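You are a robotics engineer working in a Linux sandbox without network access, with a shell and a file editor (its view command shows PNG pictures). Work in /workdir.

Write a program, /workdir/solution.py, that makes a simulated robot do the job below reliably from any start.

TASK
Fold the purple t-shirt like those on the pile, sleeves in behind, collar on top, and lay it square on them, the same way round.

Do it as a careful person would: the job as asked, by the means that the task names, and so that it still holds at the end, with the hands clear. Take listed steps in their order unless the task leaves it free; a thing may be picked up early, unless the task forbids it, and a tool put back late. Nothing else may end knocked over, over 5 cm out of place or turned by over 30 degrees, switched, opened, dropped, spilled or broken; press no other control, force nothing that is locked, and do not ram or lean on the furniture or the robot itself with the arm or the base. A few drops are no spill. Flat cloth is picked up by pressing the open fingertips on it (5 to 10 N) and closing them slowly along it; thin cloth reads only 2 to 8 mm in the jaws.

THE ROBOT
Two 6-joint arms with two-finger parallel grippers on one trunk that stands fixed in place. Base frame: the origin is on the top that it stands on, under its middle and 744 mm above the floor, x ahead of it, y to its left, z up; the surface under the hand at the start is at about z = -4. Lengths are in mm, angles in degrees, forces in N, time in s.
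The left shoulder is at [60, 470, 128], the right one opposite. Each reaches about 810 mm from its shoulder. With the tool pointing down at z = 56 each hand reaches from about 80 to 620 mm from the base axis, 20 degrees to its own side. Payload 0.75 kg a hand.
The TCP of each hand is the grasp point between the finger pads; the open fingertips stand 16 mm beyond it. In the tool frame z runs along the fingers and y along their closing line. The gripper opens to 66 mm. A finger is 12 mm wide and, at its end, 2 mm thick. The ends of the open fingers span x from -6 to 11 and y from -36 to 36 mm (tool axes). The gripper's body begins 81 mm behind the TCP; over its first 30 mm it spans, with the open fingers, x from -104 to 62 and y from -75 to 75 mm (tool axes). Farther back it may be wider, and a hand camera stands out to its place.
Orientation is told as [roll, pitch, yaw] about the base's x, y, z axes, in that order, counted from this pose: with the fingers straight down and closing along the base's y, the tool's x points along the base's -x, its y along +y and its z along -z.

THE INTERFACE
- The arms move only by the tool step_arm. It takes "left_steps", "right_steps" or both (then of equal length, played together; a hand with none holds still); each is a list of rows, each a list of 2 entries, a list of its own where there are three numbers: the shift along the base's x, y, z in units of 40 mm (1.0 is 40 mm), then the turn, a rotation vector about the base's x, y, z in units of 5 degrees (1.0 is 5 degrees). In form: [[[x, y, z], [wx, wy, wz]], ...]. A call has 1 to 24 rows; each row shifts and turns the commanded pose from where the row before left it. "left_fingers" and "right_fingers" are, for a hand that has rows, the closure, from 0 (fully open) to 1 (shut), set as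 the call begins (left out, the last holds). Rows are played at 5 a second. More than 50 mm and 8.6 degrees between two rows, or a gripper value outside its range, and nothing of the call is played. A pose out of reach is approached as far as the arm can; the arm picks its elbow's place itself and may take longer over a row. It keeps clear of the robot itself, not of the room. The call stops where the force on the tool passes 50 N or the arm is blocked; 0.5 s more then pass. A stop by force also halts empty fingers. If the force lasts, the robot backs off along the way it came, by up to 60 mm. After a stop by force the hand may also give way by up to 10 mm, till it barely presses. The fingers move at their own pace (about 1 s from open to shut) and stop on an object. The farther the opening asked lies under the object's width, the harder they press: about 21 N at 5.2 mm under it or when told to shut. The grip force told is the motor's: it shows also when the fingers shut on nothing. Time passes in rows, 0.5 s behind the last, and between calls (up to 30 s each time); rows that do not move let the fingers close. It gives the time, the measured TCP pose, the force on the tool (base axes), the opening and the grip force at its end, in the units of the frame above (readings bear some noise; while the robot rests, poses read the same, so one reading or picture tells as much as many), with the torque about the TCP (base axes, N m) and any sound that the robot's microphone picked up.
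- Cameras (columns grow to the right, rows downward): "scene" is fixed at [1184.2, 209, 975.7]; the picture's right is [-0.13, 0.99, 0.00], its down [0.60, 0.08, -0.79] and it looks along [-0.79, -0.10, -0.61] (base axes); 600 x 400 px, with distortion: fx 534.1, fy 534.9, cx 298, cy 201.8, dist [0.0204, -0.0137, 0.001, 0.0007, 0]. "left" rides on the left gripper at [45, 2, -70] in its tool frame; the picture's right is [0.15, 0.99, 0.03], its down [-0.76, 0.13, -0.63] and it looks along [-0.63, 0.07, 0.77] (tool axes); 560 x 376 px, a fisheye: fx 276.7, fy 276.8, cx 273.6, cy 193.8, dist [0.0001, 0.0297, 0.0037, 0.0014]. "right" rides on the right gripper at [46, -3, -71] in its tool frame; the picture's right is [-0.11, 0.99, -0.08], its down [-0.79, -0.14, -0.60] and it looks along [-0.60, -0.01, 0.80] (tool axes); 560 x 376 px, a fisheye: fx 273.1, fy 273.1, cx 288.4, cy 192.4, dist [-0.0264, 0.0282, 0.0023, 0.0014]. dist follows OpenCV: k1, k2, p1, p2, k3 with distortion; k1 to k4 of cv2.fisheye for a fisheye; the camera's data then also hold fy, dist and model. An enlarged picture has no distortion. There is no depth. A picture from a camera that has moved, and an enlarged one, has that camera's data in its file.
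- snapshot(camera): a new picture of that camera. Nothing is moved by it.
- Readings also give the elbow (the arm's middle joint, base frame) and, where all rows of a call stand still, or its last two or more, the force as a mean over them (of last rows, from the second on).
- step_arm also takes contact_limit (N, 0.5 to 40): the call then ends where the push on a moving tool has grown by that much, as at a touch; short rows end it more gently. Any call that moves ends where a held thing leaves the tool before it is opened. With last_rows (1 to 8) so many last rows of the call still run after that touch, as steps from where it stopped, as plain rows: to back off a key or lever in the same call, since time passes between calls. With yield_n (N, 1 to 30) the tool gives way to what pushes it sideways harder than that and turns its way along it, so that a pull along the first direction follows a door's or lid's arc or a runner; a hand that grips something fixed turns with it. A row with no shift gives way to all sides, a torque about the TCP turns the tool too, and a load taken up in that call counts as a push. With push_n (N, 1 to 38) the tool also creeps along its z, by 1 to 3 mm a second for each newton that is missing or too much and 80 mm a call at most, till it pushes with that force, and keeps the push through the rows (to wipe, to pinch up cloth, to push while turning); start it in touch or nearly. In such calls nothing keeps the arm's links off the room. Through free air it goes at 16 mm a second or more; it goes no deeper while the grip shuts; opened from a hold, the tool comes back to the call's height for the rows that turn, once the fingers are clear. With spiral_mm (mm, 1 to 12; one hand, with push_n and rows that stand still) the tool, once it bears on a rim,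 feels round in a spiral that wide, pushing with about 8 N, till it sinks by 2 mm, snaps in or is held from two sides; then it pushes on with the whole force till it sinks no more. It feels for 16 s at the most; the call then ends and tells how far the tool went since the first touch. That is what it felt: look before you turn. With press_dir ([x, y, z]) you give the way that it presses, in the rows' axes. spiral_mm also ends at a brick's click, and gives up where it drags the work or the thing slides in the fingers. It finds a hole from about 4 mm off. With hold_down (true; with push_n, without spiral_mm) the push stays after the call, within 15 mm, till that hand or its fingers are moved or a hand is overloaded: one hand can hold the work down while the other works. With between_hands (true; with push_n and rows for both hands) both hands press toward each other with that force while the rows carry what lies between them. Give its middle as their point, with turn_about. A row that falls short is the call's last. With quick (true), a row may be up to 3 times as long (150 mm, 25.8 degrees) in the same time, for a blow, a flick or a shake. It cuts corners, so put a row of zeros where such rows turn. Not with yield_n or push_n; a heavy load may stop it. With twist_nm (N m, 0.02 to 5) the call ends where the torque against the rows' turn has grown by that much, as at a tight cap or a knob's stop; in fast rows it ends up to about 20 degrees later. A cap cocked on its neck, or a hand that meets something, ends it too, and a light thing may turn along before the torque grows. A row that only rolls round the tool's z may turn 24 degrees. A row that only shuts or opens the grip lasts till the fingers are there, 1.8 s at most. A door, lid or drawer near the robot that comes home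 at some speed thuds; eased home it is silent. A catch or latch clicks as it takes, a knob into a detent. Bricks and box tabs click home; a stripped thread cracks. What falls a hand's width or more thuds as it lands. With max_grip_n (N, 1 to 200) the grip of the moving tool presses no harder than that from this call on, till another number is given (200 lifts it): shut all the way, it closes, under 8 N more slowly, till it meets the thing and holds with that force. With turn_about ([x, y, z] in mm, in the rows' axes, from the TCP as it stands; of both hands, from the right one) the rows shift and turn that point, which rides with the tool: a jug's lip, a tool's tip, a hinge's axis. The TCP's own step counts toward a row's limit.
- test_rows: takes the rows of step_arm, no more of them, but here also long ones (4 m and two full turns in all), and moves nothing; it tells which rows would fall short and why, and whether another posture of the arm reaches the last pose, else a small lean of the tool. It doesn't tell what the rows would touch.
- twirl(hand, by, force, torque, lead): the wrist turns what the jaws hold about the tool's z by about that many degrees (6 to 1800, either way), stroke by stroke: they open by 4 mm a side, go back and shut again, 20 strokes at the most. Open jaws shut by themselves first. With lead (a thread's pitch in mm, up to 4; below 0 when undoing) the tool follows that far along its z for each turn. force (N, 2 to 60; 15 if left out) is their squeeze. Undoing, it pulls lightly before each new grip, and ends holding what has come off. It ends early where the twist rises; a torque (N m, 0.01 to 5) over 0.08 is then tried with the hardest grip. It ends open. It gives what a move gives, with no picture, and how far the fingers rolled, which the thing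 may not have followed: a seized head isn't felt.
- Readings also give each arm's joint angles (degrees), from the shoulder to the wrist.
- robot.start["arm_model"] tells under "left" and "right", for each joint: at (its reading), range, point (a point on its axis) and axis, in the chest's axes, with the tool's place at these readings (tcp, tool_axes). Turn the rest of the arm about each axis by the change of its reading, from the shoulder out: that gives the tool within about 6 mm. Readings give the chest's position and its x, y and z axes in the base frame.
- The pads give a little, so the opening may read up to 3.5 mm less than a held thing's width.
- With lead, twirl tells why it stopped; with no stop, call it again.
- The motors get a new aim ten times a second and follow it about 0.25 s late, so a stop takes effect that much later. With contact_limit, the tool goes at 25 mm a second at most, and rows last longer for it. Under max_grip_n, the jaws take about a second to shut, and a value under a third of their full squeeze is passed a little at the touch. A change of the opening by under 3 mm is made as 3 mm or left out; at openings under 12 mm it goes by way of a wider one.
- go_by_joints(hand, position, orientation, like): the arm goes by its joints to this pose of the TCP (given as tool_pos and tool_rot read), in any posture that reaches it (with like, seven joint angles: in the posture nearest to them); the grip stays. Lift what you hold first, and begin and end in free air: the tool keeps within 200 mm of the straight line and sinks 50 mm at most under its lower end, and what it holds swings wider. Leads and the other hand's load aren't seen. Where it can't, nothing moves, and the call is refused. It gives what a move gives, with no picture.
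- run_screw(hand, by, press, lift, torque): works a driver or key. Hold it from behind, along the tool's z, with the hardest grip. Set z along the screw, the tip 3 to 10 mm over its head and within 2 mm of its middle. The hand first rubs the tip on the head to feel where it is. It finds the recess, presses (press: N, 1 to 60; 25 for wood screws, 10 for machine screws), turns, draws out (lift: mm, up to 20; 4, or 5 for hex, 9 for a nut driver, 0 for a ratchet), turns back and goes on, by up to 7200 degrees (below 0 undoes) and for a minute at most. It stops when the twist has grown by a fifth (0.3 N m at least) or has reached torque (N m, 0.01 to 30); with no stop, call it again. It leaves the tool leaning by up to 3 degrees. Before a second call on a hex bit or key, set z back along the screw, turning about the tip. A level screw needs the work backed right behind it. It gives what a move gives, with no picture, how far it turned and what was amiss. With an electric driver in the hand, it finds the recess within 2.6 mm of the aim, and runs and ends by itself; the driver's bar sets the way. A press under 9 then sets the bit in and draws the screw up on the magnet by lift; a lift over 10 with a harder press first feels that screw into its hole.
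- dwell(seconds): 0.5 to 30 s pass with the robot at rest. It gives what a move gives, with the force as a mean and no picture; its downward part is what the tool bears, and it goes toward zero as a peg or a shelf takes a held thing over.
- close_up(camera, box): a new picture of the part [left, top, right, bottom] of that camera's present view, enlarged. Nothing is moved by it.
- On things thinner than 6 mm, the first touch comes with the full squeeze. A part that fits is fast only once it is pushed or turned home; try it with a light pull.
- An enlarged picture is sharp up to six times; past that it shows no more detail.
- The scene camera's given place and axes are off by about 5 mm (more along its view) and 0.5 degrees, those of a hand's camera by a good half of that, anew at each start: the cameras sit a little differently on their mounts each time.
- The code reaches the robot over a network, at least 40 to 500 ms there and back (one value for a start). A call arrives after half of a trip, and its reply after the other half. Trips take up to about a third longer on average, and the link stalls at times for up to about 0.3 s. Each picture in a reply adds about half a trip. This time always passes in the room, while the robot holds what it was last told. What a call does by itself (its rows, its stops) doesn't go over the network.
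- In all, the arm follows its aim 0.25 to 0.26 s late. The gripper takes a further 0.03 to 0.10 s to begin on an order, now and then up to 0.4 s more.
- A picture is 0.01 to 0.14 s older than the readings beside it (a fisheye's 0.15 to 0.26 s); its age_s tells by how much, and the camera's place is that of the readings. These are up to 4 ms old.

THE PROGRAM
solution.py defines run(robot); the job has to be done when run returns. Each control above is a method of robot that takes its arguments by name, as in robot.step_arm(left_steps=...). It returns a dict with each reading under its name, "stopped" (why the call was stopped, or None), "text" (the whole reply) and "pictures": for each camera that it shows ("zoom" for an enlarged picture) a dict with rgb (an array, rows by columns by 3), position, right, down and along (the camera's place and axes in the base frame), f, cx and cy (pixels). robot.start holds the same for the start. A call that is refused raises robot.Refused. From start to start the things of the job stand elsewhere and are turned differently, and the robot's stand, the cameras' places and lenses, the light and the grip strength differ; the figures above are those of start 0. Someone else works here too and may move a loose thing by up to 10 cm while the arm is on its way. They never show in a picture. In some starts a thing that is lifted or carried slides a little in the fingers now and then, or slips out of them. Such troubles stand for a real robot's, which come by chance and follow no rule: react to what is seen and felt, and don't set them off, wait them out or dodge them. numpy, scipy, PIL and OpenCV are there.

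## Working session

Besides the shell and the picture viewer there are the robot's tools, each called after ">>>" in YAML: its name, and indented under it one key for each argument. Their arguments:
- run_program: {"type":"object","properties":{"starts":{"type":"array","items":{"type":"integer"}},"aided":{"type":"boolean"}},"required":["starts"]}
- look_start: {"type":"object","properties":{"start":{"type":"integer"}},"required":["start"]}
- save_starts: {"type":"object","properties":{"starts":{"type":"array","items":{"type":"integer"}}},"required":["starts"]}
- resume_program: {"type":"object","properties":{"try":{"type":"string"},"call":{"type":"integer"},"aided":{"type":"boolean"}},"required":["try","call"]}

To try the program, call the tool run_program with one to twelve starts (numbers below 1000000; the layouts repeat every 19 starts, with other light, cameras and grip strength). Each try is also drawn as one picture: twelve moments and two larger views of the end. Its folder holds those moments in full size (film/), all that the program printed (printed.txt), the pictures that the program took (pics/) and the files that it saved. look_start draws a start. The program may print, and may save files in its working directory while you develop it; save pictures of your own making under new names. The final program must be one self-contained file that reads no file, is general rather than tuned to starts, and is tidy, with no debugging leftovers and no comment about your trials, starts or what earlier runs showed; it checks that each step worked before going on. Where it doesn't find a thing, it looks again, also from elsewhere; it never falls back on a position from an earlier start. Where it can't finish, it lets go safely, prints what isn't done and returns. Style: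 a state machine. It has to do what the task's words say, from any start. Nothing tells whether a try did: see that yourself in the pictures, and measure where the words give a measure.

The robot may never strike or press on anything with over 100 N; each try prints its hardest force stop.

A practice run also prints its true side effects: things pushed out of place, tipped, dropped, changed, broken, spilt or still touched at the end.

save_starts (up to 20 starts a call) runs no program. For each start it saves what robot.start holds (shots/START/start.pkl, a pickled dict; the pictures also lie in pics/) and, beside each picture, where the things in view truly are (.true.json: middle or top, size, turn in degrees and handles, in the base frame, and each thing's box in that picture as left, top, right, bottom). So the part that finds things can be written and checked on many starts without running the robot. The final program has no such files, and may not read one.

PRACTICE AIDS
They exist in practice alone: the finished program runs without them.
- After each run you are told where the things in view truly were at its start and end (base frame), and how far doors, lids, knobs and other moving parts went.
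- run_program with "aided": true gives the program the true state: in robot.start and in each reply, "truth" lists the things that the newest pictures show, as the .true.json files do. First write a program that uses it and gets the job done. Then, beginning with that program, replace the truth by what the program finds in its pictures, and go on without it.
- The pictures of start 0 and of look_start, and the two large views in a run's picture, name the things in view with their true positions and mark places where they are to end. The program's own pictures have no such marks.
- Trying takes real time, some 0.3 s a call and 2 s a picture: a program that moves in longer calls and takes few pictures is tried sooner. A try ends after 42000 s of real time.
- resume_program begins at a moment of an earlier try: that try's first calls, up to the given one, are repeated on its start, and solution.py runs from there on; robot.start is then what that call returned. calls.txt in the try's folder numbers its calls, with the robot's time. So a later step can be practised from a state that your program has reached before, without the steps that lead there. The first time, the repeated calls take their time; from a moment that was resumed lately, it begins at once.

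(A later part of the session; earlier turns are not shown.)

```bash
cd /workdir; cat src/e_cloth.py
```

```text
# ---------------------------------------------------------- handling cloth

PINCH_OPENING, RELEASE_OPENING, PINCH_FORCE, GRIPS = 43.0, 30.0, 9.0, (17.0, 14.0)
HOVER, TAUT = 110.0, 3.5


class Worker(Hands):
    """Looking, pinching, stretching and letting go."""

    def __init__(self, robot):
        super().__init__(robot)
        self.twist = {}

    def view(self, hand):
        picture = self.robot.snapshot(camera=hand)["pictures"][hand]
        return View(picture, self.arms[hand], self.reading)

    def outward(self, hand, x, y, z, turn, lean):
        """A pose given for the left hand, mirrored for the right; turn counts from the arm's line."""
        place = np.array([x, SIDE[hand] * y])
        way = unit(place - self.arms[hand].shoulder[:2])
        return np.r_[place, z, bearing(way) + SIDE[hand] * turn, lean * way]

    def go_outward(self, *pose, **options):
        self.move([{hand: self.outward(hand, *pose) for hand in HANDS}], pace=90, **options)

    def stand_by(self, **options):
        self.go_outward(280, 240, 300, -40, 0, **options)

    def calibrate(self):
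        views = {hand: [] for hand in HANDS}
        for pose in ((300, 240, 300, -26, 0), (200, 190, 170, -32, 0), (250, 140, 150, -70, 10),
                     (330, 230, 300, -108, 0), (300, 190, 480, -155, 38), (185, 265, 590, -156, 58)):
            self.go_outward(*pose, opening=FULL_OPENING)
            for hand in HANDS:
                views[hand].append(self.view(hand))
        for hand in HANDS:
            calibrate(self.arms[hand], views[hand])
        return [views[hand][index] for index in (-1, -2) for hand in HANDS]

    def survey(self, spots):
        """Pictures from high above each hand's spot: with open fingers, then past the shut ones."""
        for farthest in (430, 390, 350, 310, 260):
            poses = {}
            for hand, spot in spots.items():
                way = spot - self.arms[hand].shoulder[:2]
                x, y = spot - way + unit(way) * np.clip(norm(way), 260, farthest)
                poses[hand] = self.outward(hand, x, SIDE[hand] * y, 505, -160, 53)
            if not self.trouble(poses):
                break
        route = [poses]
        if min(self.pose(hand)[2] for hand in HANDS) < 500:
            route.insert(0, {hand: self.outward(hand, 280, 250, 300, -80, 0) for hand in HANDS})
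        self.move(route, pace=90, opening=FULL_OPENING, rest=1)
        views = [self.view(hand) for hand in HANDS]
        self.set_fingers(HANDS, 13.0)
        return views + [self.view(hand) for hand in HANDS]

    def pinch_options(self, hand, spot, closing, turn=0.0, slack=0.02):
        """Poses that pinch at a spot along about this bearing and leave the wrist room for `turn`."""
        outward = bearing(spot - self.arms[hand].shoulder[:2])
        yaw = outward - turn / 2 + wrap(closing - 90 - outward + turn / 2, 180)
        flip, off, lean = np.array(list(itertools.product(
            (-180, 0, 180), range(-80, 81, 10), range(-56, 57, 4))), float).T
        yaws = yaw + flip + off
        poses = np.column_stack([np.tile(np.r_[spot, TABLE_Z], (len(yaws), 1)), yaws,
                                 heading(yaws) * lean[:, None]])
        costs = abs(lean) + slack * off ** 2 + 0.1 * abs(flip)
        costs += 3 * np.maximum(abs(yaws + turn - outward) - 140, 0)
        return poses, costs + 30 * self.arms[hand].strain(poses + np.r_[0, 0, 60, 0, 0, 0])

    def press(self, hands, force):
        for _ in range(7):
            lacking = {hand: np.clip((force - self.force(hand)[2]) / 2, -4, 4) for hand in hands}
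            if max(lacking.values()) < 1 and min(lacking.values()) > -3:
                return
            self.shift({hand: -UP * (lack + 0.5) for hand, lack in lacking.items()})

    def pinch(self, poses, opening=PINCH_OPENING, height=0.0):
        def at(rise, apart=0.0):
            return {hand: pose + np.r_[0, SIDE[hand] * apart, height + rise, 0, 0, 0]
                    for hand, pose in poses.items()}

        self.move(self.route([at(HOVER + 80, 50.0 * (len(poses) - 1)), at(HOVER)]), pace=80, opening=opening)
        self.move([at(22), at(0)], pace=[45, 8])
        self.press(poses, PINCH_FORCE)
        for grip in GRIPS:
            self.set_fingers(poses, 0.0, max_grip_n=grip)
            if min(self.reading[hand + "_grasp_force"] for hand in poses) > 10:
                break
        self.check_hold(poses)

    def check_hold(self, hands):
        for hand in hands:
            if self.gap(hand) < 1.0:
                raise Setback(f"the {hand} hand holds no cloth")

    def tension(self):
        """The pull between the hands, from the force across each arm, where friction is least."""
        way = unit((self.tip("left") - self.tip("right"))[:2])
        pull = share = 0.0
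        for hand in HANDS:
            across = left_of(unit((self.tip(hand) - self.arms[hand].shoulder)[:2]))
            pull -= SIDE[hand] * (self.force(hand)[:2] @ across) * (way @ across)
            share += (way @ across) ** 2
        return pull / share

    def pair(self, middle, height, angle, width, lean=(0, 0)):
        """A stop for the hands that hold the cloth; the angle is that from the right to the left."""
        return {hand: np.r_[middle + SIDE[hand] * heading(angle) * width / 2, height, angle + twist, lean]
                for hand, twist in self.twist.items()}

    def note_hold(self, hands, angle):
        self.twist = {hand: self.pose(hand)[3] - angle for hand in hands}

    def lift_pair(self, middle, height, angle):
        """Raise what both hands hold and turn it to this angle; gives the hands' distance."""
        left, right = (self.pose(hand)[:2] for hand in HANDS)
        width, first = norm(left - right), angle + wrap(bearing(left - right) - angle)
        self.note_hold(HANDS, first)
        start = (left + right) / 2
        self.go([self.pair(start + (middle - start) * min(1, 1.5 * part), 100 + (height - 100) * part,
                           first + (angle - first) * part, width - 10) for part in np.linspace(0, 1, 5)],
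                pace=[25, 45, 45, 45, 45])
        self.check_hold(HANDS)
        return width - 10

    def stretch(self, middle, height, angle, width, widest):
        """Part the hands till the cloth between them is taut; gives their distance then."""
        slack, step = 2.5, 24
        while width < widest:
            width = min(width + step, widest)
            self.go([self.pair(middle, height, angle, width)])
            pull = self.tension()
            if pull > slack + TAUT:
                break
            slack, step = min(slack + 0.3, pull), 12 if pull > slack + TAUT / 2 else 24
        self.check_hold(HANDS)
        return norm(self.tip("left") - self.tip("right"))

    def let_go(self, hands, opening=RELEASE_OPENING):
        self.set_fingers(hands, opening)
        back = {hand: self.pose(hand) + np.r_[-45 * tool_of(self.pose(hand))[1][:, 2], 0, 0, 0] for hand in hands}
        self.go([back, {hand: pose + [0, 0, 70, 0, 0, 0] for hand, pose in back.items()}], pace=[20, 45])
```

```bash
cd /workdir; cat src/f_job.py
```

```text
# ----------------------------------------------------------------- the job

def nearest_on(mask, point):
    points = GRID[mask]
    if not len(points):
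        raise Setback("no place to pinch the shirt")
    return points[norm(points - point).argmin()]


class Job:
    """The states of the job. Each one acts or looks, and names the state that follows."""

    def __init__(self, robot):
        self.hands = Worker(robot)

    # ---- seeing

    def prepare(self):
        views = self.hands.calibrate()
        self.edge = Overhead(views, TABLE_Z).front_edge()
        self.pile = Oblong(Overhead(views, TABLE_Z + PILE_HEIGHT - 7).pile(self.edge))
        self.pile_hand, self.free_hand = HANDS if self.pile.frame.origin[1] > 0 else HANDS[::-1]
        self.find_pile()
        return "inspect"

    def survey(self, **spots):
        return self.hands.survey({hand: spots.get(hand, np.array([215, SIDE[hand] * 165])) for hand in HANDS})

    def look(self, height=4.0):
        self.overhead = Overhead(self.survey(), TABLE_Z + height)
        self.mask = self.overhead.shirt()
        self.emblem = self.overhead.emblem(self.mask)
        self.face_up = self.overhead.print_area(self.mask) > 250

    def find_pile(self):
        views = self.survey(**{self.pile_hand: self.pile.frame.origin})
        overhead = Overhead([view for view in views if view.arm.name == self.pile_hand], TABLE_Z + PILE_HEIGHT - 7)
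        mask = overhead.pile(self.edge)
        pile = Oblong(mask)
        self.pile = max(pile, Oblong(mask, pile.frame.angle + 180),
                        key=lambda oblong: collar_strength(overhead, oblong))
        self.size = self.pile.size + [13, 7]

    def pinchable(self, inset):
        return ((depth_inside(self.mask) > inset) & (self.edge.to_local(GRID)[..., 0] < -22)
                & (clearance(at_height(GRID, 10.0)) > 25) & (self.pile.beyond(GRID) > 35))

    # ---- planning

    def site(self, length, depth, ahead=115):
        """Where to lay a cloth: a frame at the middle of its near edge, pointing away from the robot."""
        plan = np.stack(np.meshgrid(np.linspace(0, depth, 9), np.linspace(-0.5, 0.5, 11) * length), -1)
        best = np.inf, None
        for x, y, angle in itertools.product(range(75, 220, 10), range(-180, 181, 10), range(-15, 16, 5)):
            frame = Frame([x, y], angle)
            points = frame.to_table(plan)
            cost = (10 * max(0, 42 - self.pile.beyond(points).min())
                    + 10 * max(0, 78 - norm(points).min())
                    + 5 * max(0, 15 - clearance(at_height(points[[0, -1], 0], 10.0)).min())
                    + np.clip(self.edge.to_local(points[:, -1])[:, 0] + 10, 0, None).mean()
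                    + 0.3 * abs(y) + 0.3 * abs(x - ahead) + 1.5 * abs(angle))
            if cost < best[0]:
                best = cost, frame
        return best[1]

    def pair_poses(self, spots, angle, closings=None, slack=0.02):
        """Poses for two pinches whose line is to be turned to this angle, and their cost."""
        line = bearing(spots["left"] - spots["right"])
        turn = wrap(angle - line)
        poses, cost = self.hands.choose({hand: self.hands.pinch_options(
            hand, spots[hand], closings[hand] if closings else line + 90, turn, slack) for hand in HANDS})
        return poses, cost + 0.2 * abs(turn) + 4 * max(0, abs(turn) - 120)

    def hang_up(self, poses, site, height, widest):
        """Pinch, lift and stretch the shirt; gives the hands' distance."""
        hands, angle = self.hands, site.angle + 90
        hands.stand_by()
        hands.pinch(poses)
        station = np.array([320, site.origin[1] / 2])
        width = hands.stretch(station, height, angle, hands.lift_pair(station, height, angle), widest)
        self.peek()
        return width

    def lay_out(self, poses, site, drop, widest):
        """Hang the shirt up and draw it onto the table toward the robot."""
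        hands = self.hands
        width = self.hang_up(poses, site, drop + 45, widest)
        far = min(self.edge.origin[0] + 110, 585) - site.origin[0] - 200 * abs(site.along[1])
        path = [(far, drop + 10, 0), (max(far - 0.9 * drop - 20, 40), 50, VARIANT["lean"]), (0, TABLE_Z + 8, VARIANT["lean"])]
        hands.go([hands.pair(site.to_table([ahead, 0]) * [1, 1 - 0.3 * z / drop], z, site.angle + 90, width,
                             lean * site.along) for ahead, z, lean in path], pace=[45, 35, 22])
        hands.let_go(HANDS)

    # ---- opening the shirt out

    def inspect(self):
        self.look()
        if area(self.mask) < 0.5 * FLAT_AREA:
            return "spread"
        self.shirt = shirt = Shirt(self.mask, self.emblem, self.edge)
        if shirt.score < 550:
            return "spread"
        self.far = np.sign(shirt.frame.across[0])
        length = norm(shirt.place([410, 89 * self.far]) - shirt.place([0, 89 * self.far]))
        if self.emblem is not None and shirt.score > 1000 and length > 360 and abs(shirt.frame.along[1]) > 0.8:
            return "fold_sides"
        return "lay_sideways"

    def spread(self):
        rim, middle = outline(self.mask), GRID[self.mask].mean(0)
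        apart = norm(rim[:, None] - rim)
        ends = sorted(rim[list(np.unravel_index(apart.argmax(), apart.shape))], key=lambda end: -end[1])
        pinchable = self.pinchable(9 if apart.max() > 240 else 22)
        spots = {hand: nearest_on(pinchable, end + 18 * unit(middle - end)) for hand, end in zip(HANDS, ends)}
        site = self.site(400, 440)
        poses, _ = self.pair_poses(spots, site.angle + 90,
                                   {hand: bearing(middle - spots[hand]) + 90 for hand in HANDS})
        self.lay_out(poses, site, 440, 480)
        return "inspect"

    def lay_sideways(self):
        shirt, site, pinchable = self.shirt, self.site(410, 380), self.pinchable(11)
        plans = []
        for side, (hem_hand, top_hand) in itertools.product((1, -1), (HANDS, HANDS[::-1])):
            places = np.array([[13, 138 * side], [378, 138 * side]])
            wanted = shirt.place(places)
            found = np.array([nearest_on(pinchable, point) for point in wanted])
            poses, cost = self.pair_poses({hem_hand: found[0], top_hand: found[1]}, site.angle + 90)
            turned_over = side == SIDE[hem_hand]
            cost += (2 * norm(found - wanted).sum() + 150 * (1 - shirt.shows(places[0], 70))
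                     + 100 * (1 - shirt.shows(places[1], 70)) + 100 * (turned_over == self.face_up))
            plans.append((cost, poses))
        self.lay_out(min(plans, key=lambda plan: plan[0])[1], site, 365, 420)
        return "inspect"

    # ---- folding

    def fold_sides(self):
        hands, site, pinchable = self.hands, self.site(430, 210, 160), self.pinchable(13)
        half = self.size[1] / 2
        corner, inward = self.shirt.place([[12, 150 * self.far], [12, 60 * self.far]])
        hem = corner + (152 - half) * unit(inward - corner)
        chest = self.emblem + self.far * half * left_of(unit(self.shirt.place([305, half * self.far]) - hem))
        line = hem + np.arange(300, 450)[:, None] * unit(chest - hem)
        top = line[np.argmax(value_at(depth_inside(self.mask), line) < 13)]
        ends = sorted((nearest_on(pinchable, point) for point in (hem, top)), key=lambda end: -end[1])
        poses, _ = self.pair_poses(dict(zip(HANDS, ends)), site.angle + 90, slack=0.1)
        width = self.hang_up(poses, site, 350, 410)
        hands.go([hands.pair(site.to_table([ahead, 0]), TABLE_Z + z, site.angle + 90, width, -lean * site.along)
                  for ahead, z, lean in VARIANT["path"][:3]], pace=[45, 25, 25])
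        self.peek()
        hands.go([hands.pair(site.to_table([ahead, 0]), TABLE_Z + z, site.angle + 90, width, -lean * site.along)
                  for ahead, z, lean in VARIANT["path"][3:]], pace=20)
        hands.let_go(HANDS)
        return "check_strip"

    def check_strip(self):
        self.look(8.0)
        self.strip = Oblong(self.mask, self.shirt.frame.angle)
        return "halve"

    def drape(self, angle, width, target, top):
        """Lay the hanging halves down, with the crease at the target, which points to the collar."""
        hands, drop = self.hands, self.size[0] - 14
        hands.go([hands.pair(target.to_table([drop + 30, 0]), TABLE_Z + PILE_HEIGHT + drop + 25, angle, width)],
                 pace=35, rest=2)
        self.peek()
        path = ((drop + 12, drop, 0), (0.5 * drop, 0.6 * drop, 15), (50, 55, 35), (14, 14, 35))
        hands.go([hands.pair(target.to_table([ahead, 0]), top + z, angle, width, lean * target.along)
                  for ahead, z, lean in path], pace=20)
        hands.check_hold(hands.twist)
        hands.let_go(list(hands.twist))

    def raise_crease(self, crease, angle, width):
        """Peel the pinched crease up toward the collar, till the shirt hangs free."""
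        hands, drop = self.hands, self.size[0] - 14
        hands.go([hands.pair(crease.to_table([ahead, 0]), TABLE_Z + z, angle, width)
                  for ahead, z in ((15, 70), (70, 160), (130, drop + PILE_HEIGHT + 25))], pace=25)
        hands.check_hold(hands.twist)

    def halve(self):
        hands, strip = self.hands, self.strip.frame
        collar = strip.to_local(self.strip.rim)[:, 0].max()
        crease = Frame(strip.to_table([collar - self.size[0] - 8, 0]), strip.angle)
        width = self.strip.size[1] - 2 * VARIANT["edge"]
        way = np.sign(self.pile.frame.along[0])
        site = self.site(200, 225, 125)
        target = Frame(site.to_table([110 - way * 110, 0]), bearing(way * site.along))
        if VARIANT["direct"]:
            target = Frame(self.pile.frame.to_table([-self.pile.size[0] / 2, 0]), self.pile.frame.angle)
        angle = target.angle + 90 * way
        poses, _ = self.pair_poses({hand: crease.to_table([0, way * SIDE[hand] * width / 2]) for hand in HANDS},
                                   angle, slack=0.1)
        hands.stand_by()
        hands.pinch(poses)
        first = angle + wrap(strip.angle - target.angle)
        hands.note_hold(HANDS, first)
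        self.raise_crease(crease, first, width)
        middle = sum(hands.pose(hand)[:2] for hand in HANDS) / 2
        goal = np.array([250, 0.5 * target.origin[1]])
        hands.go([hands.pair(middle + part * (goal - middle), hands.pose("left")[2], first + part * (angle - first), width)
                  for part in (0.25, 0.5, 0.75, 1.0)], pace=35)
        self.drape(angle, width, target, TABLE_Z + PILE_HEIGHT * VARIANT["direct"])
        return "check_stack" if VARIANT["direct"] else "check_packet"

    def check_packet(self):
        self.look(14.0)
        self.packet = Oblong(self.mask, self.pile.frame.angle)
        return "stack"

    def stack(self):
        hands, hand, pile, packet = self.hands, self.pile_hand, self.pile.frame, self.packet.frame
        inset = VARIANT["inset"]
        crease = Frame(packet.to_table([inset - self.packet.size[0] / 2, 0]), packet.angle)
        turn = wrap(pile.angle - packet.angle)
        hands.stand_by()
        poses, _ = hands.choose({hand: hands.pinch_options(hand, crease.origin, packet.angle, turn, 0.3)})
        hands.pinch(poses, 2 * inset + 26, 2)
        hands.note_hold([hand], 0)
        self.raise_crease(crease, 0, 0)
        self.drape(turn, 0, Frame(pile.to_table([-self.pile.size[0] / 2, 0]), pile.angle), TABLE_Z + PILE_HEIGHT)
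        return "check_stack"

    def check_stack(self):
        views = self.survey(**{self.pile_hand: self.pile.frame.origin})
        self.overhead = Overhead(views, TABLE_Z + PILE_HEIGHT + 10)
        self.mask = self.overhead.shirt()
        return "done"
```

```bash
cd /workdir; sed -n 120,235p src_v1/f_job.py; cat dev/dbg.py dev/x1.py dev/e9.py dev/dry.py dev/dry_seq.py dev/st.sh dev/maps.py
```

```text
            wanted = shirt.place(places)
            found = np.array([nearest_on(pinchable, point) for point in wanted])
            poses, cost = self.pair_poses({hem_hand: found[0], top_hand: found[1]}, site)
            turned_over = side == SIDE[hem_hand]
            cost += (2 * norm(found - wanted).sum() + 150 * (1 - shirt.shows(places[0], 70))
                     + 60 * (turned_over == self.face_up) + 400 * (top_hand != self.free_hand))
            plans.append((cost, poses, hem_hand))
        _, poses, hem_hand = min(plans, key=lambda plan: plan[0])
        self.lay_out(poses, site, 385, 420, hem_hand)
        return "inspect"

    # ---- folding

    def fold_first_side(self):
        site, pinchable = self.site(430, 340), self.pinchable(13)
        line = self.far * self.size[1] / 2
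        hem, top = (nearest_on(pinchable, point) for point in self.shirt.place([[12, line], [396, line]]))
        poses, _ = self.pair_poses({self.pile_hand: hem, self.free_hand: top}, site, slack=0.1)
        self.lay_out(poses, site, 335, 415, self.pile_hand)
        return "check_first_side"

    def check_first_side(self):
        self.look()
        half = self.size[1] / 2
        pattern = PATTERN * [1, self.far]
        pattern = resample(np.maximum(pattern, [0, -half]) * [1, self.far], 4.0)
        angles = 90 * SIDE[self.free_hand] + np.arange(-30, 31, 10)
        self.shirt = Shirt(self.mask, None, self.edge, angles, pattern)
        return "fold_second_side" if self.shirt.score > 1000 and not self.face_up else "inspect"

    def swing(self, targets, rise, height, opening):
        """Carry pinched places over in an arc, and put them down."""
        hands = self.hands
        starts = {hand: hands.pose(hand) for hand in targets}
        stops = []
        for angle in np.radians(np.linspace(30, 180, 7)):
            part, stop = (1 - np.cos(angle)) / 2, {}
            for hand, start in starts.items():
                way = targets[hand] - start[:2]
                stop[hand] = np.r_[start[:2] + part * way,
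                                   TABLE_Z + height + rise * np.sin(angle) * norm(way) / 2, start[3]]
            stops.append(stop)
        hands.go(stops, pace=28)
        hands.check_hold(targets)
        hands.let_go(targets, opening)

    def fold_second_side(self):
        shirt, half, pinchable = self.shirt, self.size[1] / 2, self.pinchable(12)
        folded = shirt.place([[along, -self.far * half] for along in range(20, 400, 20)])
        line = Frame(folded.mean(0), bearing(folded[10:].mean(0) - folded[:9].mean(0)))
        spots, targets = {}, {}
        for hand, place in ((self.pile_hand, [16, 138]), (self.free_hand, [318, 215])):
            spots[hand] = nearest_on(pinchable, shirt.place(np.multiply(place, [1, self.far])))
            along, across = line.to_local(spots[hand])
            targets[hand] = line.to_table([along, self.far * 4 * half - across])
        poses, _ = self.hands.choose({hand: self.hands.pinch_options(hand, spots[hand], line.angle + 90, slack=0.1)
                                      for hand in HANDS})
        self.hands.pinch(poses, VARIANT["opening"])
        self.swing(targets, 0.8, 10, VARIANT["opening"])
        return "check_strip"

    def check_strip(self):
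        self.look()
        self.strip = Oblong(self.mask, self.shirt.frame.angle)
        return "halve"

    def halve(self):
        frame, (length, width) = self.strip.frame, self.strip.size
        top = frame.to_local(self.strip.rim)[:, 0].max()
        crease = top - self.size[0] + 8
        asides = {self.free_hand: 0}
        if VARIANT["two"]:
            asides = {self.free_hand: self.far * (width / 2 - 24), self.pile_hand: -self.far * (width / 2 - 24)}
        along = 15 - length / 2
        poses, _ = self.hands.choose({hand: self.hands.pinch_options(
            hand, frame.to_table([along, aside]), frame.angle + VARIANT["closing"], slack=0.1) for hand, aside in asides.items()})
        self.hands.pinch(poses, 38)
        self.swing({hand: frame.to_table([2 * crease - along, aside]) for hand, aside in asides.items()},
                   0.75, 22, 34)
        return "check_packet"

    def check_packet(self):
        self.look()
        self.packet = Oblong(self.mask, self.shirt.frame.angle)
        return "stack"

    def stack(self):
        hands, hand, pile = self.hands, self.pile_hand, self.pile.frame
        frame, (length, _) = self.packet.frame, self.packet.size
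        inset = VARIANT["inset"]
        turn = wrap(pile.angle + 180 - frame.angle)
        poses, _ = hands.choose({hand: hands.pinch_options(
            hand, frame.to_table([inset - length / 2, 0]), frame.angle, turn, 0.3)})
        hands.pinch(poses, 2 * inset + 10, 4)
        start = hands.pose(hand)
        yaw, top = start[3] + turn, TABLE_Z + PILE_HEIGHT
        drop = self.size[0] - inset
        end = inset - self.pile.size[0] / 2
        hands.go([{hand: np.r_[start[:2] + 25 * frame.along, 90, start[3]]},
                  {hand: np.r_[start[:2] + 90 * frame.along, top + drop + 40, start[3]]}], pace=25)
        hands.go([{hand: np.r_[pile.to_table([end + drop + 15, 0]), top + drop + 40, yaw]}], pace=35, rest=3)
        self.peek()
        hands.go([{hand: np.r_[pile.to_table([end + ahead, 0]), top + z, yaw]}
                  for ahead, z in ((drop, drop), (0.45 * drop, 0.65 * drop), (25, 55), (0, 8))], pace=20)
        hands.check_hold([hand])
        hands.let_go([hand])
        return "check_stack"

    def check_stack(self):
        views = self.hands.survey({hand: self.pile.frame.origin for hand in HANDS})
        self.views = [views[self.pile_hand], views[self.free_hand]]
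        self.overhead = Overhead(self.views, TABLE_Z + PILE_HEIGHT + 10)
        self.mask = self.overhead.shirt()
        return "done"


# ---- development aids
import os, time, pickle, builtins, inspect
np.set_printoptions(suppress=True,precision=1,linewidth=200)
_LOG=open('log.txt','w') if '/runs/' in os.getcwd() else None
def log(*a): builtins.print(*a,file=_LOG,flush=True)
def start_no(): return int(os.getcwd().split('start')[-1].split('_')[0])
class Spy:
    def __init__(s,robot): s._r=robot; s.start=robot.start; s.Refused=robot.Refused; s.n=0; s.t0=time.time(); s.last=robot.start; s.truth=robot.start.get('truth'); s.k=0; s.tag=''
    def shirt(s):
        for t in s.truth or []:
            if 'purple' in t['name']: return t
    def __getattr__(s,name):
        f=getattr(s._r,name)
        def g(**kw):
            r=f(**kw); s.n+=1
            if r.get('truth'): s.truth=r['truth']
            who='<'.join(x.function for x in inspect.stack(0)[1:6] if x.function not in('move','go','shift','<module>','run','main'))
            if 'time' in r and name not in('snapshot','close_up','test_rows'):
                s.last=r
                extra=[l for l in r['text'].split('\n') if not l.startswith(('time','left_','right_','chest')) and 'joints allow' not in l]
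                log('#%d %s w%.0f t%.1f %s'%(s.n,who,time.time()-s.t0,r['time'],' '.join('%s %s F%s g%s/%.0f'%(h[0].upper(),np.round(r[h+'_tool_pos']).astype(int).tolist(),list(r[h+'_wrist_force']),r[h+'_finger_gap'],r[h+'_grasp_force']) for h in HANDS if h+'_steps' in kw)),('EXTRA '+str(extra)) if extra else '')
            elif name in('snapshot','close_up'):
                pic=dict(next(iter(r['pictures'].values()))); pic.pop('rgb'); pic.update(cam=kw['camera'],zoom=name=='close_up',n=s.n,who=who,tag=s.tag,truth=r.get('truth'),read={k:v for k,v in s.last.items() if k not in('pictures','text','truth')})
                pic['file']=max((x for x in os.listdir('pics') if x.endswith('.png')),key=lambda x:int(x.split('_')[0]))
                with open('shots.pkl','ab') as o: pickle.dump(pic,o)
            else: log('#%d %s %s'%(s.n,name,r['text'][:300]))
            return r
        return g
def tomap(p): return np.stack([(600-np.asarray(p)[...,1])/2,(680-np.asarray(p)[...,0])/2],-1)-1
def save_map(J,R,tag):
    t=R.shirt(); im=(J.overhead.colours[::-1,::-1,::-1]*250).clip(0,255).astype(np.uint8).copy()
    if t:
        for i,p in enumerate(t['own_corners']+[t['neck']]): cv2.circle(im,tuple(tomap(p).astype(int).tolist()),2,[(0,0,255),(0,160,255),(255,0,0),(255,200,0),(0,200,0)][i],-1)
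    cv2.putText(im,tag+(' %.2f top %d'%(t['lies_open'],t['top_z']) if t else ''),(110,95),0,.5,(0,0,255),1)
    log('LOOK',tag,area(J.mask),t and {k:t[k] for k in ('own_corners','neck','top_z','lies_open')})
    cv2.imwrite('map%02d.png'%R.k,im[60:390,60:540])
def spy_on(cls,name,fmt):
    f=getattr(cls,name)
    def g(*a,**k):
        r=f(*a,**k); log('  ',name,fmt(a,r)); return r
    setattr(cls,name,g)
spy_on(Worker,'tension',lambda a,r:'%.1f at %.0f'%(r,norm(a[0].tip('left')-a[0].tip('right'))))
spy_on(Worker,'pinch',lambda a,r:a[1])
spy_on(Job,'site',lambda a,r:(r.origin,r.angle))
spy_on(Oblong,'__init__',lambda a,r:(a[0].size,a[0].frame.origin,round(a[0].frame.angle),'beyond %.0f'%a[0].beyond(a[0].rim).max()))
spy_on(Shirt,'__init__',lambda a,r:(round(a[0].score),a[0].frame.angle))
_move=Hands.move
def _m(self,route,**k):
    tr=[round(float(self.trouble(p))) for p in route]
    if max(tr)>0: log('   TROUBLE',tr,route[int(np.argmax(tr))])
    return _move(self,route,**k)
Hands.move=_m
def scene_box(robot):
    p=robot.start['pictures']['scene']; d=np.array([230,0,170.])-p['position']; z=d@p['along']
    u,v=p['cx']+p['f']*(d@p['right'])/z,p['cy']+p['f']*(d@p['down'])/z; w=min(299,p['f']*430/z); h=w*2/3
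    u=np.clip(u,w,600-w); v=np.clip(v,h,400-h); return [int(u-w),int(v-h),int(u+w),int(v+h)]
def run(robot):
    R=Spy(robot); J=Job(R); state='prepare'; last=['start']; count={}
    VARIANT.update(variant(start_no())); log(VARIANT)
    pickle.dump({k:v for k,v in robot.start.items()},open('start.pkl','wb'))
    J.peek=lambda: R.close_up(camera='scene',box=scene_box(robot))
    sv=J.hands.survey
    def survey(*a,**k):
        R.k+=1; R.tag='%02d%s'%(R.k,last[0]); v=sv(*a,**k); R.tag=''; return v
    J.hands.survey=survey
    while state!='done':
        count[state]=count.get(state,0)+1
        if count[state]>LIMIT.get(state,99) or time.time()-R.t0>WALL: log('LIMIT',state); break
        log('STATE',state); k=R.k
        try: nxt=getattr(J,state)()
        except Setback as e:
            log('SETBACK',e); nxt='inspect'; last[0]='setback'
            H=J.hands
            try:
                hold=[h for h in HANDS if 1<H.gap(h)<30]
                if hold: H.go([{h:np.r_[250,y*SIDE[J.free_hand]+(SIDE[h]*100 if len(hold)>1 else 0),z,H.pose(h)[3],0,0] for h in hold} for y,z in (((0,420),(280,20)) if hold==[J.free_hand] else ((170,420),(-20,20)))])
                H.let_go(HANDS)
            except Setback as e: log('SETBACK2',e); H.set_fingers(HANDS,43)
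        else:
            if R.k>k and state!='prepare': save_map(J,R,last[0])
            if not state.startswith(('check','inspect','prepare')): last[0]=state
        if state=='prepare':
            pickle.dump({h:J.hands.arms[h].errors for h in HANDS},open('errors.pkl','wb'))
            if robot.start['time']>1: nxt=resume(J)
        state=nxt
VARIANT={}
VARIANT={}
STARTS=[0,4,6,18,9,2,20,8,12,14,13,3]
LIMIT={'spread':2,'lay_sideways':3,'fold_sides':2}; WALL=2000
PATHS=[[(190,320,0),(80,235,0),(0,180,0),(20,135,0),(95,55,30),(165,12,35)],
       [(190,320,0),(80,235,0),(0,180,0),(60,120,10),(115,60,30),(165,12,35)]]
def variant(n):
    i=STARTS.index(n)
    return dict(lean=[0,35][i//2%2],path=PATHS[i%2],edge=[20,30][i//3%2],direct=n in(4,18,2,3),inset=[10,18][i%2])
"""Kinematic dry run over all layouts with a scripted cloth."""
import sys,json,glob,pickle,time,inspect
exec(''.join(open(f).read() for f in sorted(glob.glob('/workdir/src/*.py'))))
np.set_printoptions(suppress=True,precision=0,linewidth=200)
exec(open('/workdir/dev/'+sys.argv[1]+'.py').read())
class Fake:
    class Refused(Exception): pass
    def __init__(s,st): s.start=st; s.r={k:v for k,v in st.items() if k!='pictures'}; s.r['stopped']=None; s.t=0
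    def dwell(s,seconds): return dict(s.r)
    def step_arm(s,**k):
        for h in HANDS:
            if h+'_steps' not in k: continue
            rows=np.array(k[h+'_steps']); lim=3 if k.get('quick') else 1
            assert len(rows)<=24 and norm(rows[:,0]).max()*40<=50*lim and norm(rows[:,1]).max()*5<=8.6*lim,(norm(rows[:,0]).max()*40,norm(rows[:,1]).max()*5)
            Rm=Rotation.from_euler('xyz',s.r[h+'_tool_rot'],degrees=True)
            for r in rows: Rm=Rotation.from_rotvec(r[1]*5,degrees=True)*Rm
            s.r[h+'_tool_rot']=Rm.as_euler('xyz',degrees=True); s.r[h+'_tool_pos']=s.r[h+'_tool_pos']+rows[:,0].sum(0)*40
            s.r[h+'_wrist_force']=[0,0,9]; s.r[h+'_grasp_force']=17
            if h+'_fingers' in k: s.r[h+'_finger_gap']=max(3.5,66*(1-k[h+'_fingers']))
        s.t+=.2*len(rows)+.65
        return dict(s.r)
def poly(P):
    m=np.zeros(GRID.shape[:2],np.uint8); cv2.fillPoly(m,[cells(P).round().astype(np.int32)],1); return m>0
def rect(F,l,w): return poly(F.to_table(np.array([[-1,-1],[1,-1],[1,1],[-1,1]])*[l/2,w/2]))
EDGE={2:410,8:385,12:380,14:415,17:430,1:640,5:640,6:520,7:640}
PILE={8:([123,239],107)}
for n in map(int,sys.argv[2:] or range(19)):
    st=pickle.load(open(f'/workdir/shots/{n}/start.pkl','rb')); T=[t for f in glob.glob(f'/workdir/shots/{n}/pics/*.true.json') for t in json.load(open(f))['things']]
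    piles=sorted([t for t in T if t['name']=='folded t-shirt'],key=lambda t:-t['centre'][2])
    c,yaw=(piles[0]['centre'],piles[0]['yaw']) if piles else PILE[n]
    R=Fake(st); J=Job(R); H=J.hands; VARIANT.update(variant(n if n in STARTS else STARTS[0])); J.peek=lambda:0; H.view=lambda h:None
    J.edge=Frame([EDGE.get(n,480),0],0); F=Frame(c,yaw+90); J.pile=Oblong(rect(Frame(F.to_table([-6,0]),F.angle),208,173),F.angle); J.size=J.pile.size+[13,7]
    J.pile_hand,J.free_hand=HANDS if c[1]>0 else HANDS[::-1]; out=[]
    def mv(route,f=H.move,**k):
        last={h:H.pose(h) for h in route[0]}; tr=[]
        for p in route:
            tr+=[max(round(float(H.trouble({h:last[h]+a*(p[h]-last[h]) for h in p}))) for a in(.33,.66)),round(float(H.trouble(p)))]; last=p
        who='<'.join(x.function for x in inspect.stack(0)[1:5] if x.function not in('go','shift','<module>'))
        if max(tr)>8 and 'set_fingers' not in who: out.append('   %s %s %s'%(who,tr,route[int(np.argmax(tr))//2]))
        return f(route,**k)
    H.move=mv
    def look(height=0): J.survey()
    J.look=look; J.find_pile=lambda:J.survey(**{J.pile_hand:J.pile.frame.origin}); J.find_pile()
    exec(open('/workdir/dev/dry_seq.py').read())
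    print(n,'t=%.0f'%R.t,*out,sep='\n' if out else ' ')
S=J.site(410,380); way=(-1)**n
F=Frame(S.to_table([138,-way*195]),S.angle+90*way); J.mask=poly(F.to_table(PATTERN)); J.emblem=F.to_table([305,0]); J.face_up=True
assert J.inspect()=='fold_sides'
J.lay_sideways(); J.look(); J.fold_sides()
S=J.site(430,210,160); J.mask=rect(Frame(S.to_table([90,0]),S.angle+90),420,180); J.check_strip()
if J.halve()=='check_packet':
    S=J.site(200,225,125); J.mask=rect(Frame(S.to_table([110,0]),S.angle),215,180); J.check_packet(); J.stack()
for d in $(ls -d /workdir/runs/$1_start* | sort -V); do echo "== ${d##*start}: $(grep -E 'STATE|SETBACK|LIMIT|ERROR' $d/log.txt | grep -v -E 'STATE (inspect|prepare|check)' | sed 's/STATE //; s/; the commanded.*//; s/stopped in row//' | tr '\n' ';')"; done
import sys,glob,cv2,numpy as np
run=sys.argv[1]; cols=int(sys.argv[2]); sc=float(sys.argv[3]); first=int(sys.argv[4]); starts=sys.argv[5:] or sorted((d.split('start')[-1] for d in glob.glob(f'/workdir/runs/{run}_start*')),key=int)
rows=[]
for s in starts:
    fs=sorted(glob.glob(f'/workdir/runs/{run}_start{s}/map*.png'))[first:][:cols]
    ims=[cv2.imread(f)[15:300,40:440] for f in fs]
    ims=[cv2.resize(i,None,fx=sc,fy=sc,interpolation=cv2.INTER_AREA if sc<1 else cv2.INTER_CUBIC) for i in ims+[np.zeros((285,400,3),np.uint8)]*(cols-len(ims))]
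    cv2.putText(ims[0],s,(4,ims[0].shape[0]-6),0,.7,(0,200,255),2); rows.append(np.hstack(ims))
per=max(1,int(1700//rows[0].shape[1]))
while len(rows)%per: rows.append(rows[0]*0)
cv2.imwrite('/workdir/m.png',np.vstack([np.hstack(rows[i:i+per]) for i in range(0,len(rows),per)]))
```

View /workdir/start0/pics/000_scene.png

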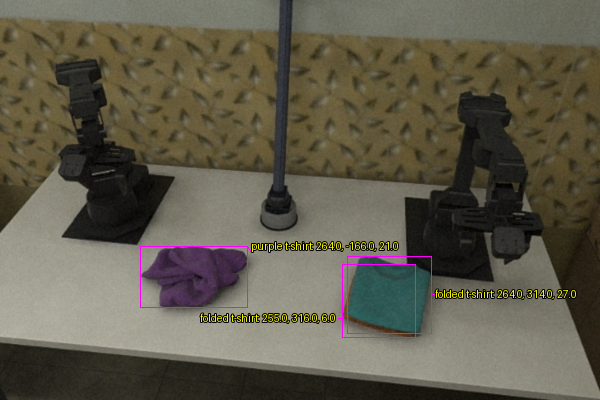

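```bash
cd /workdir; sh dev/st.sh 012; ls runs/012_start4 runs/012_start4/pics | head -80; python dev/maps.py 010 7 0.6 0; ls runs | grep 010
```

```text
== 0: spread;lay_sideways;fold_sides;halve;stack;
== 2: spread;lay_sideways;lay_sideways;lay_sideways;LIMIT lay_sideways;
== 3: spread;lay_sideways;fold_sides;halve;
== 4: spread;lay_sideways;fold_sides;halve;
== 6: spread;lay_sideways;lay_sideways;lay_sideways;fold_sides;halve;SETBACK an arm fell short of its pose;SETBACK2  8 (right hand): the held thing left the tool;spread;LIMIT lay_sideways;
== 8: spread;lay_sideways;fold_sides;halve;stack;
== 9: spread;lay_sideways;lay_sideways;fold_sides;halve;stack;
== 12: spread;lay_sideways;fold_sides;halve;stack;
== 13: spread;lay_sideways;fold_sides;halve;stack;
== 14: spread;lay_sideways;fold_sides;halve;stack;
== 18: spread;lay_sideways;fold_sides;halve;SETBACK an arm fell short of its pose;SETBACK2 an arm fell short of its pose;spread;SETBACK an arm fell short of its pose;SETBACK2  3 (right hand): the force on the tool passed its limit at 85 N (the readings are from after the stop);LIMIT spread;
== 20: spread;lay_sideways;fold_sides;halve;stack;
runs/012_start4:
calls.txt
errors.pkl
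film
film.png
log.txt
map02.png
map03.png
map04.png
map05.png
map06.png
pics
printed.txt
shots.pkl
solution.py
start.pkl

runs/012_start4/pics:
000_left.json
000_left.png
000_right.json
000_right.png
000_scene.json
000_scene.png
002_left.json
002_left.png
003_right.json
003_right.png
005_left.json
005_left.png
006_right.json
006_right.png
008_left.json
008_left.png
009_right.json
009_right.png
012_left.json
012_left.png
013_right.json
013_right.png
015_left.json
015_left.png
016_right.json
016_right.png
018_left.json
018_left.png
019_right.json
019_right.png
022_left.json
022_left.png
023_right.json
023_right.png
025_left.json
025_left.png
026_right.json
026_right.png
028_left.json
028_left.png
029_right.json
029_right.png
031_left.json
031_left.png
033_right.json
033_right.png
049_zoom.json
049_zoom.png
057_left.json
057_left.png
058_right.json
058_right.png
060_left.json
060_left.png
061_right.json
061_right.png
079_zoom.json
079_zoom.png
087_left.json
087_left.png
088_right.json
088_right.png
010_start0
010_start12
010_start13
010_start14
010_start18
010_start2
010_start20
010_start4
010_start6
010_start7
010_start8
010_start9
```

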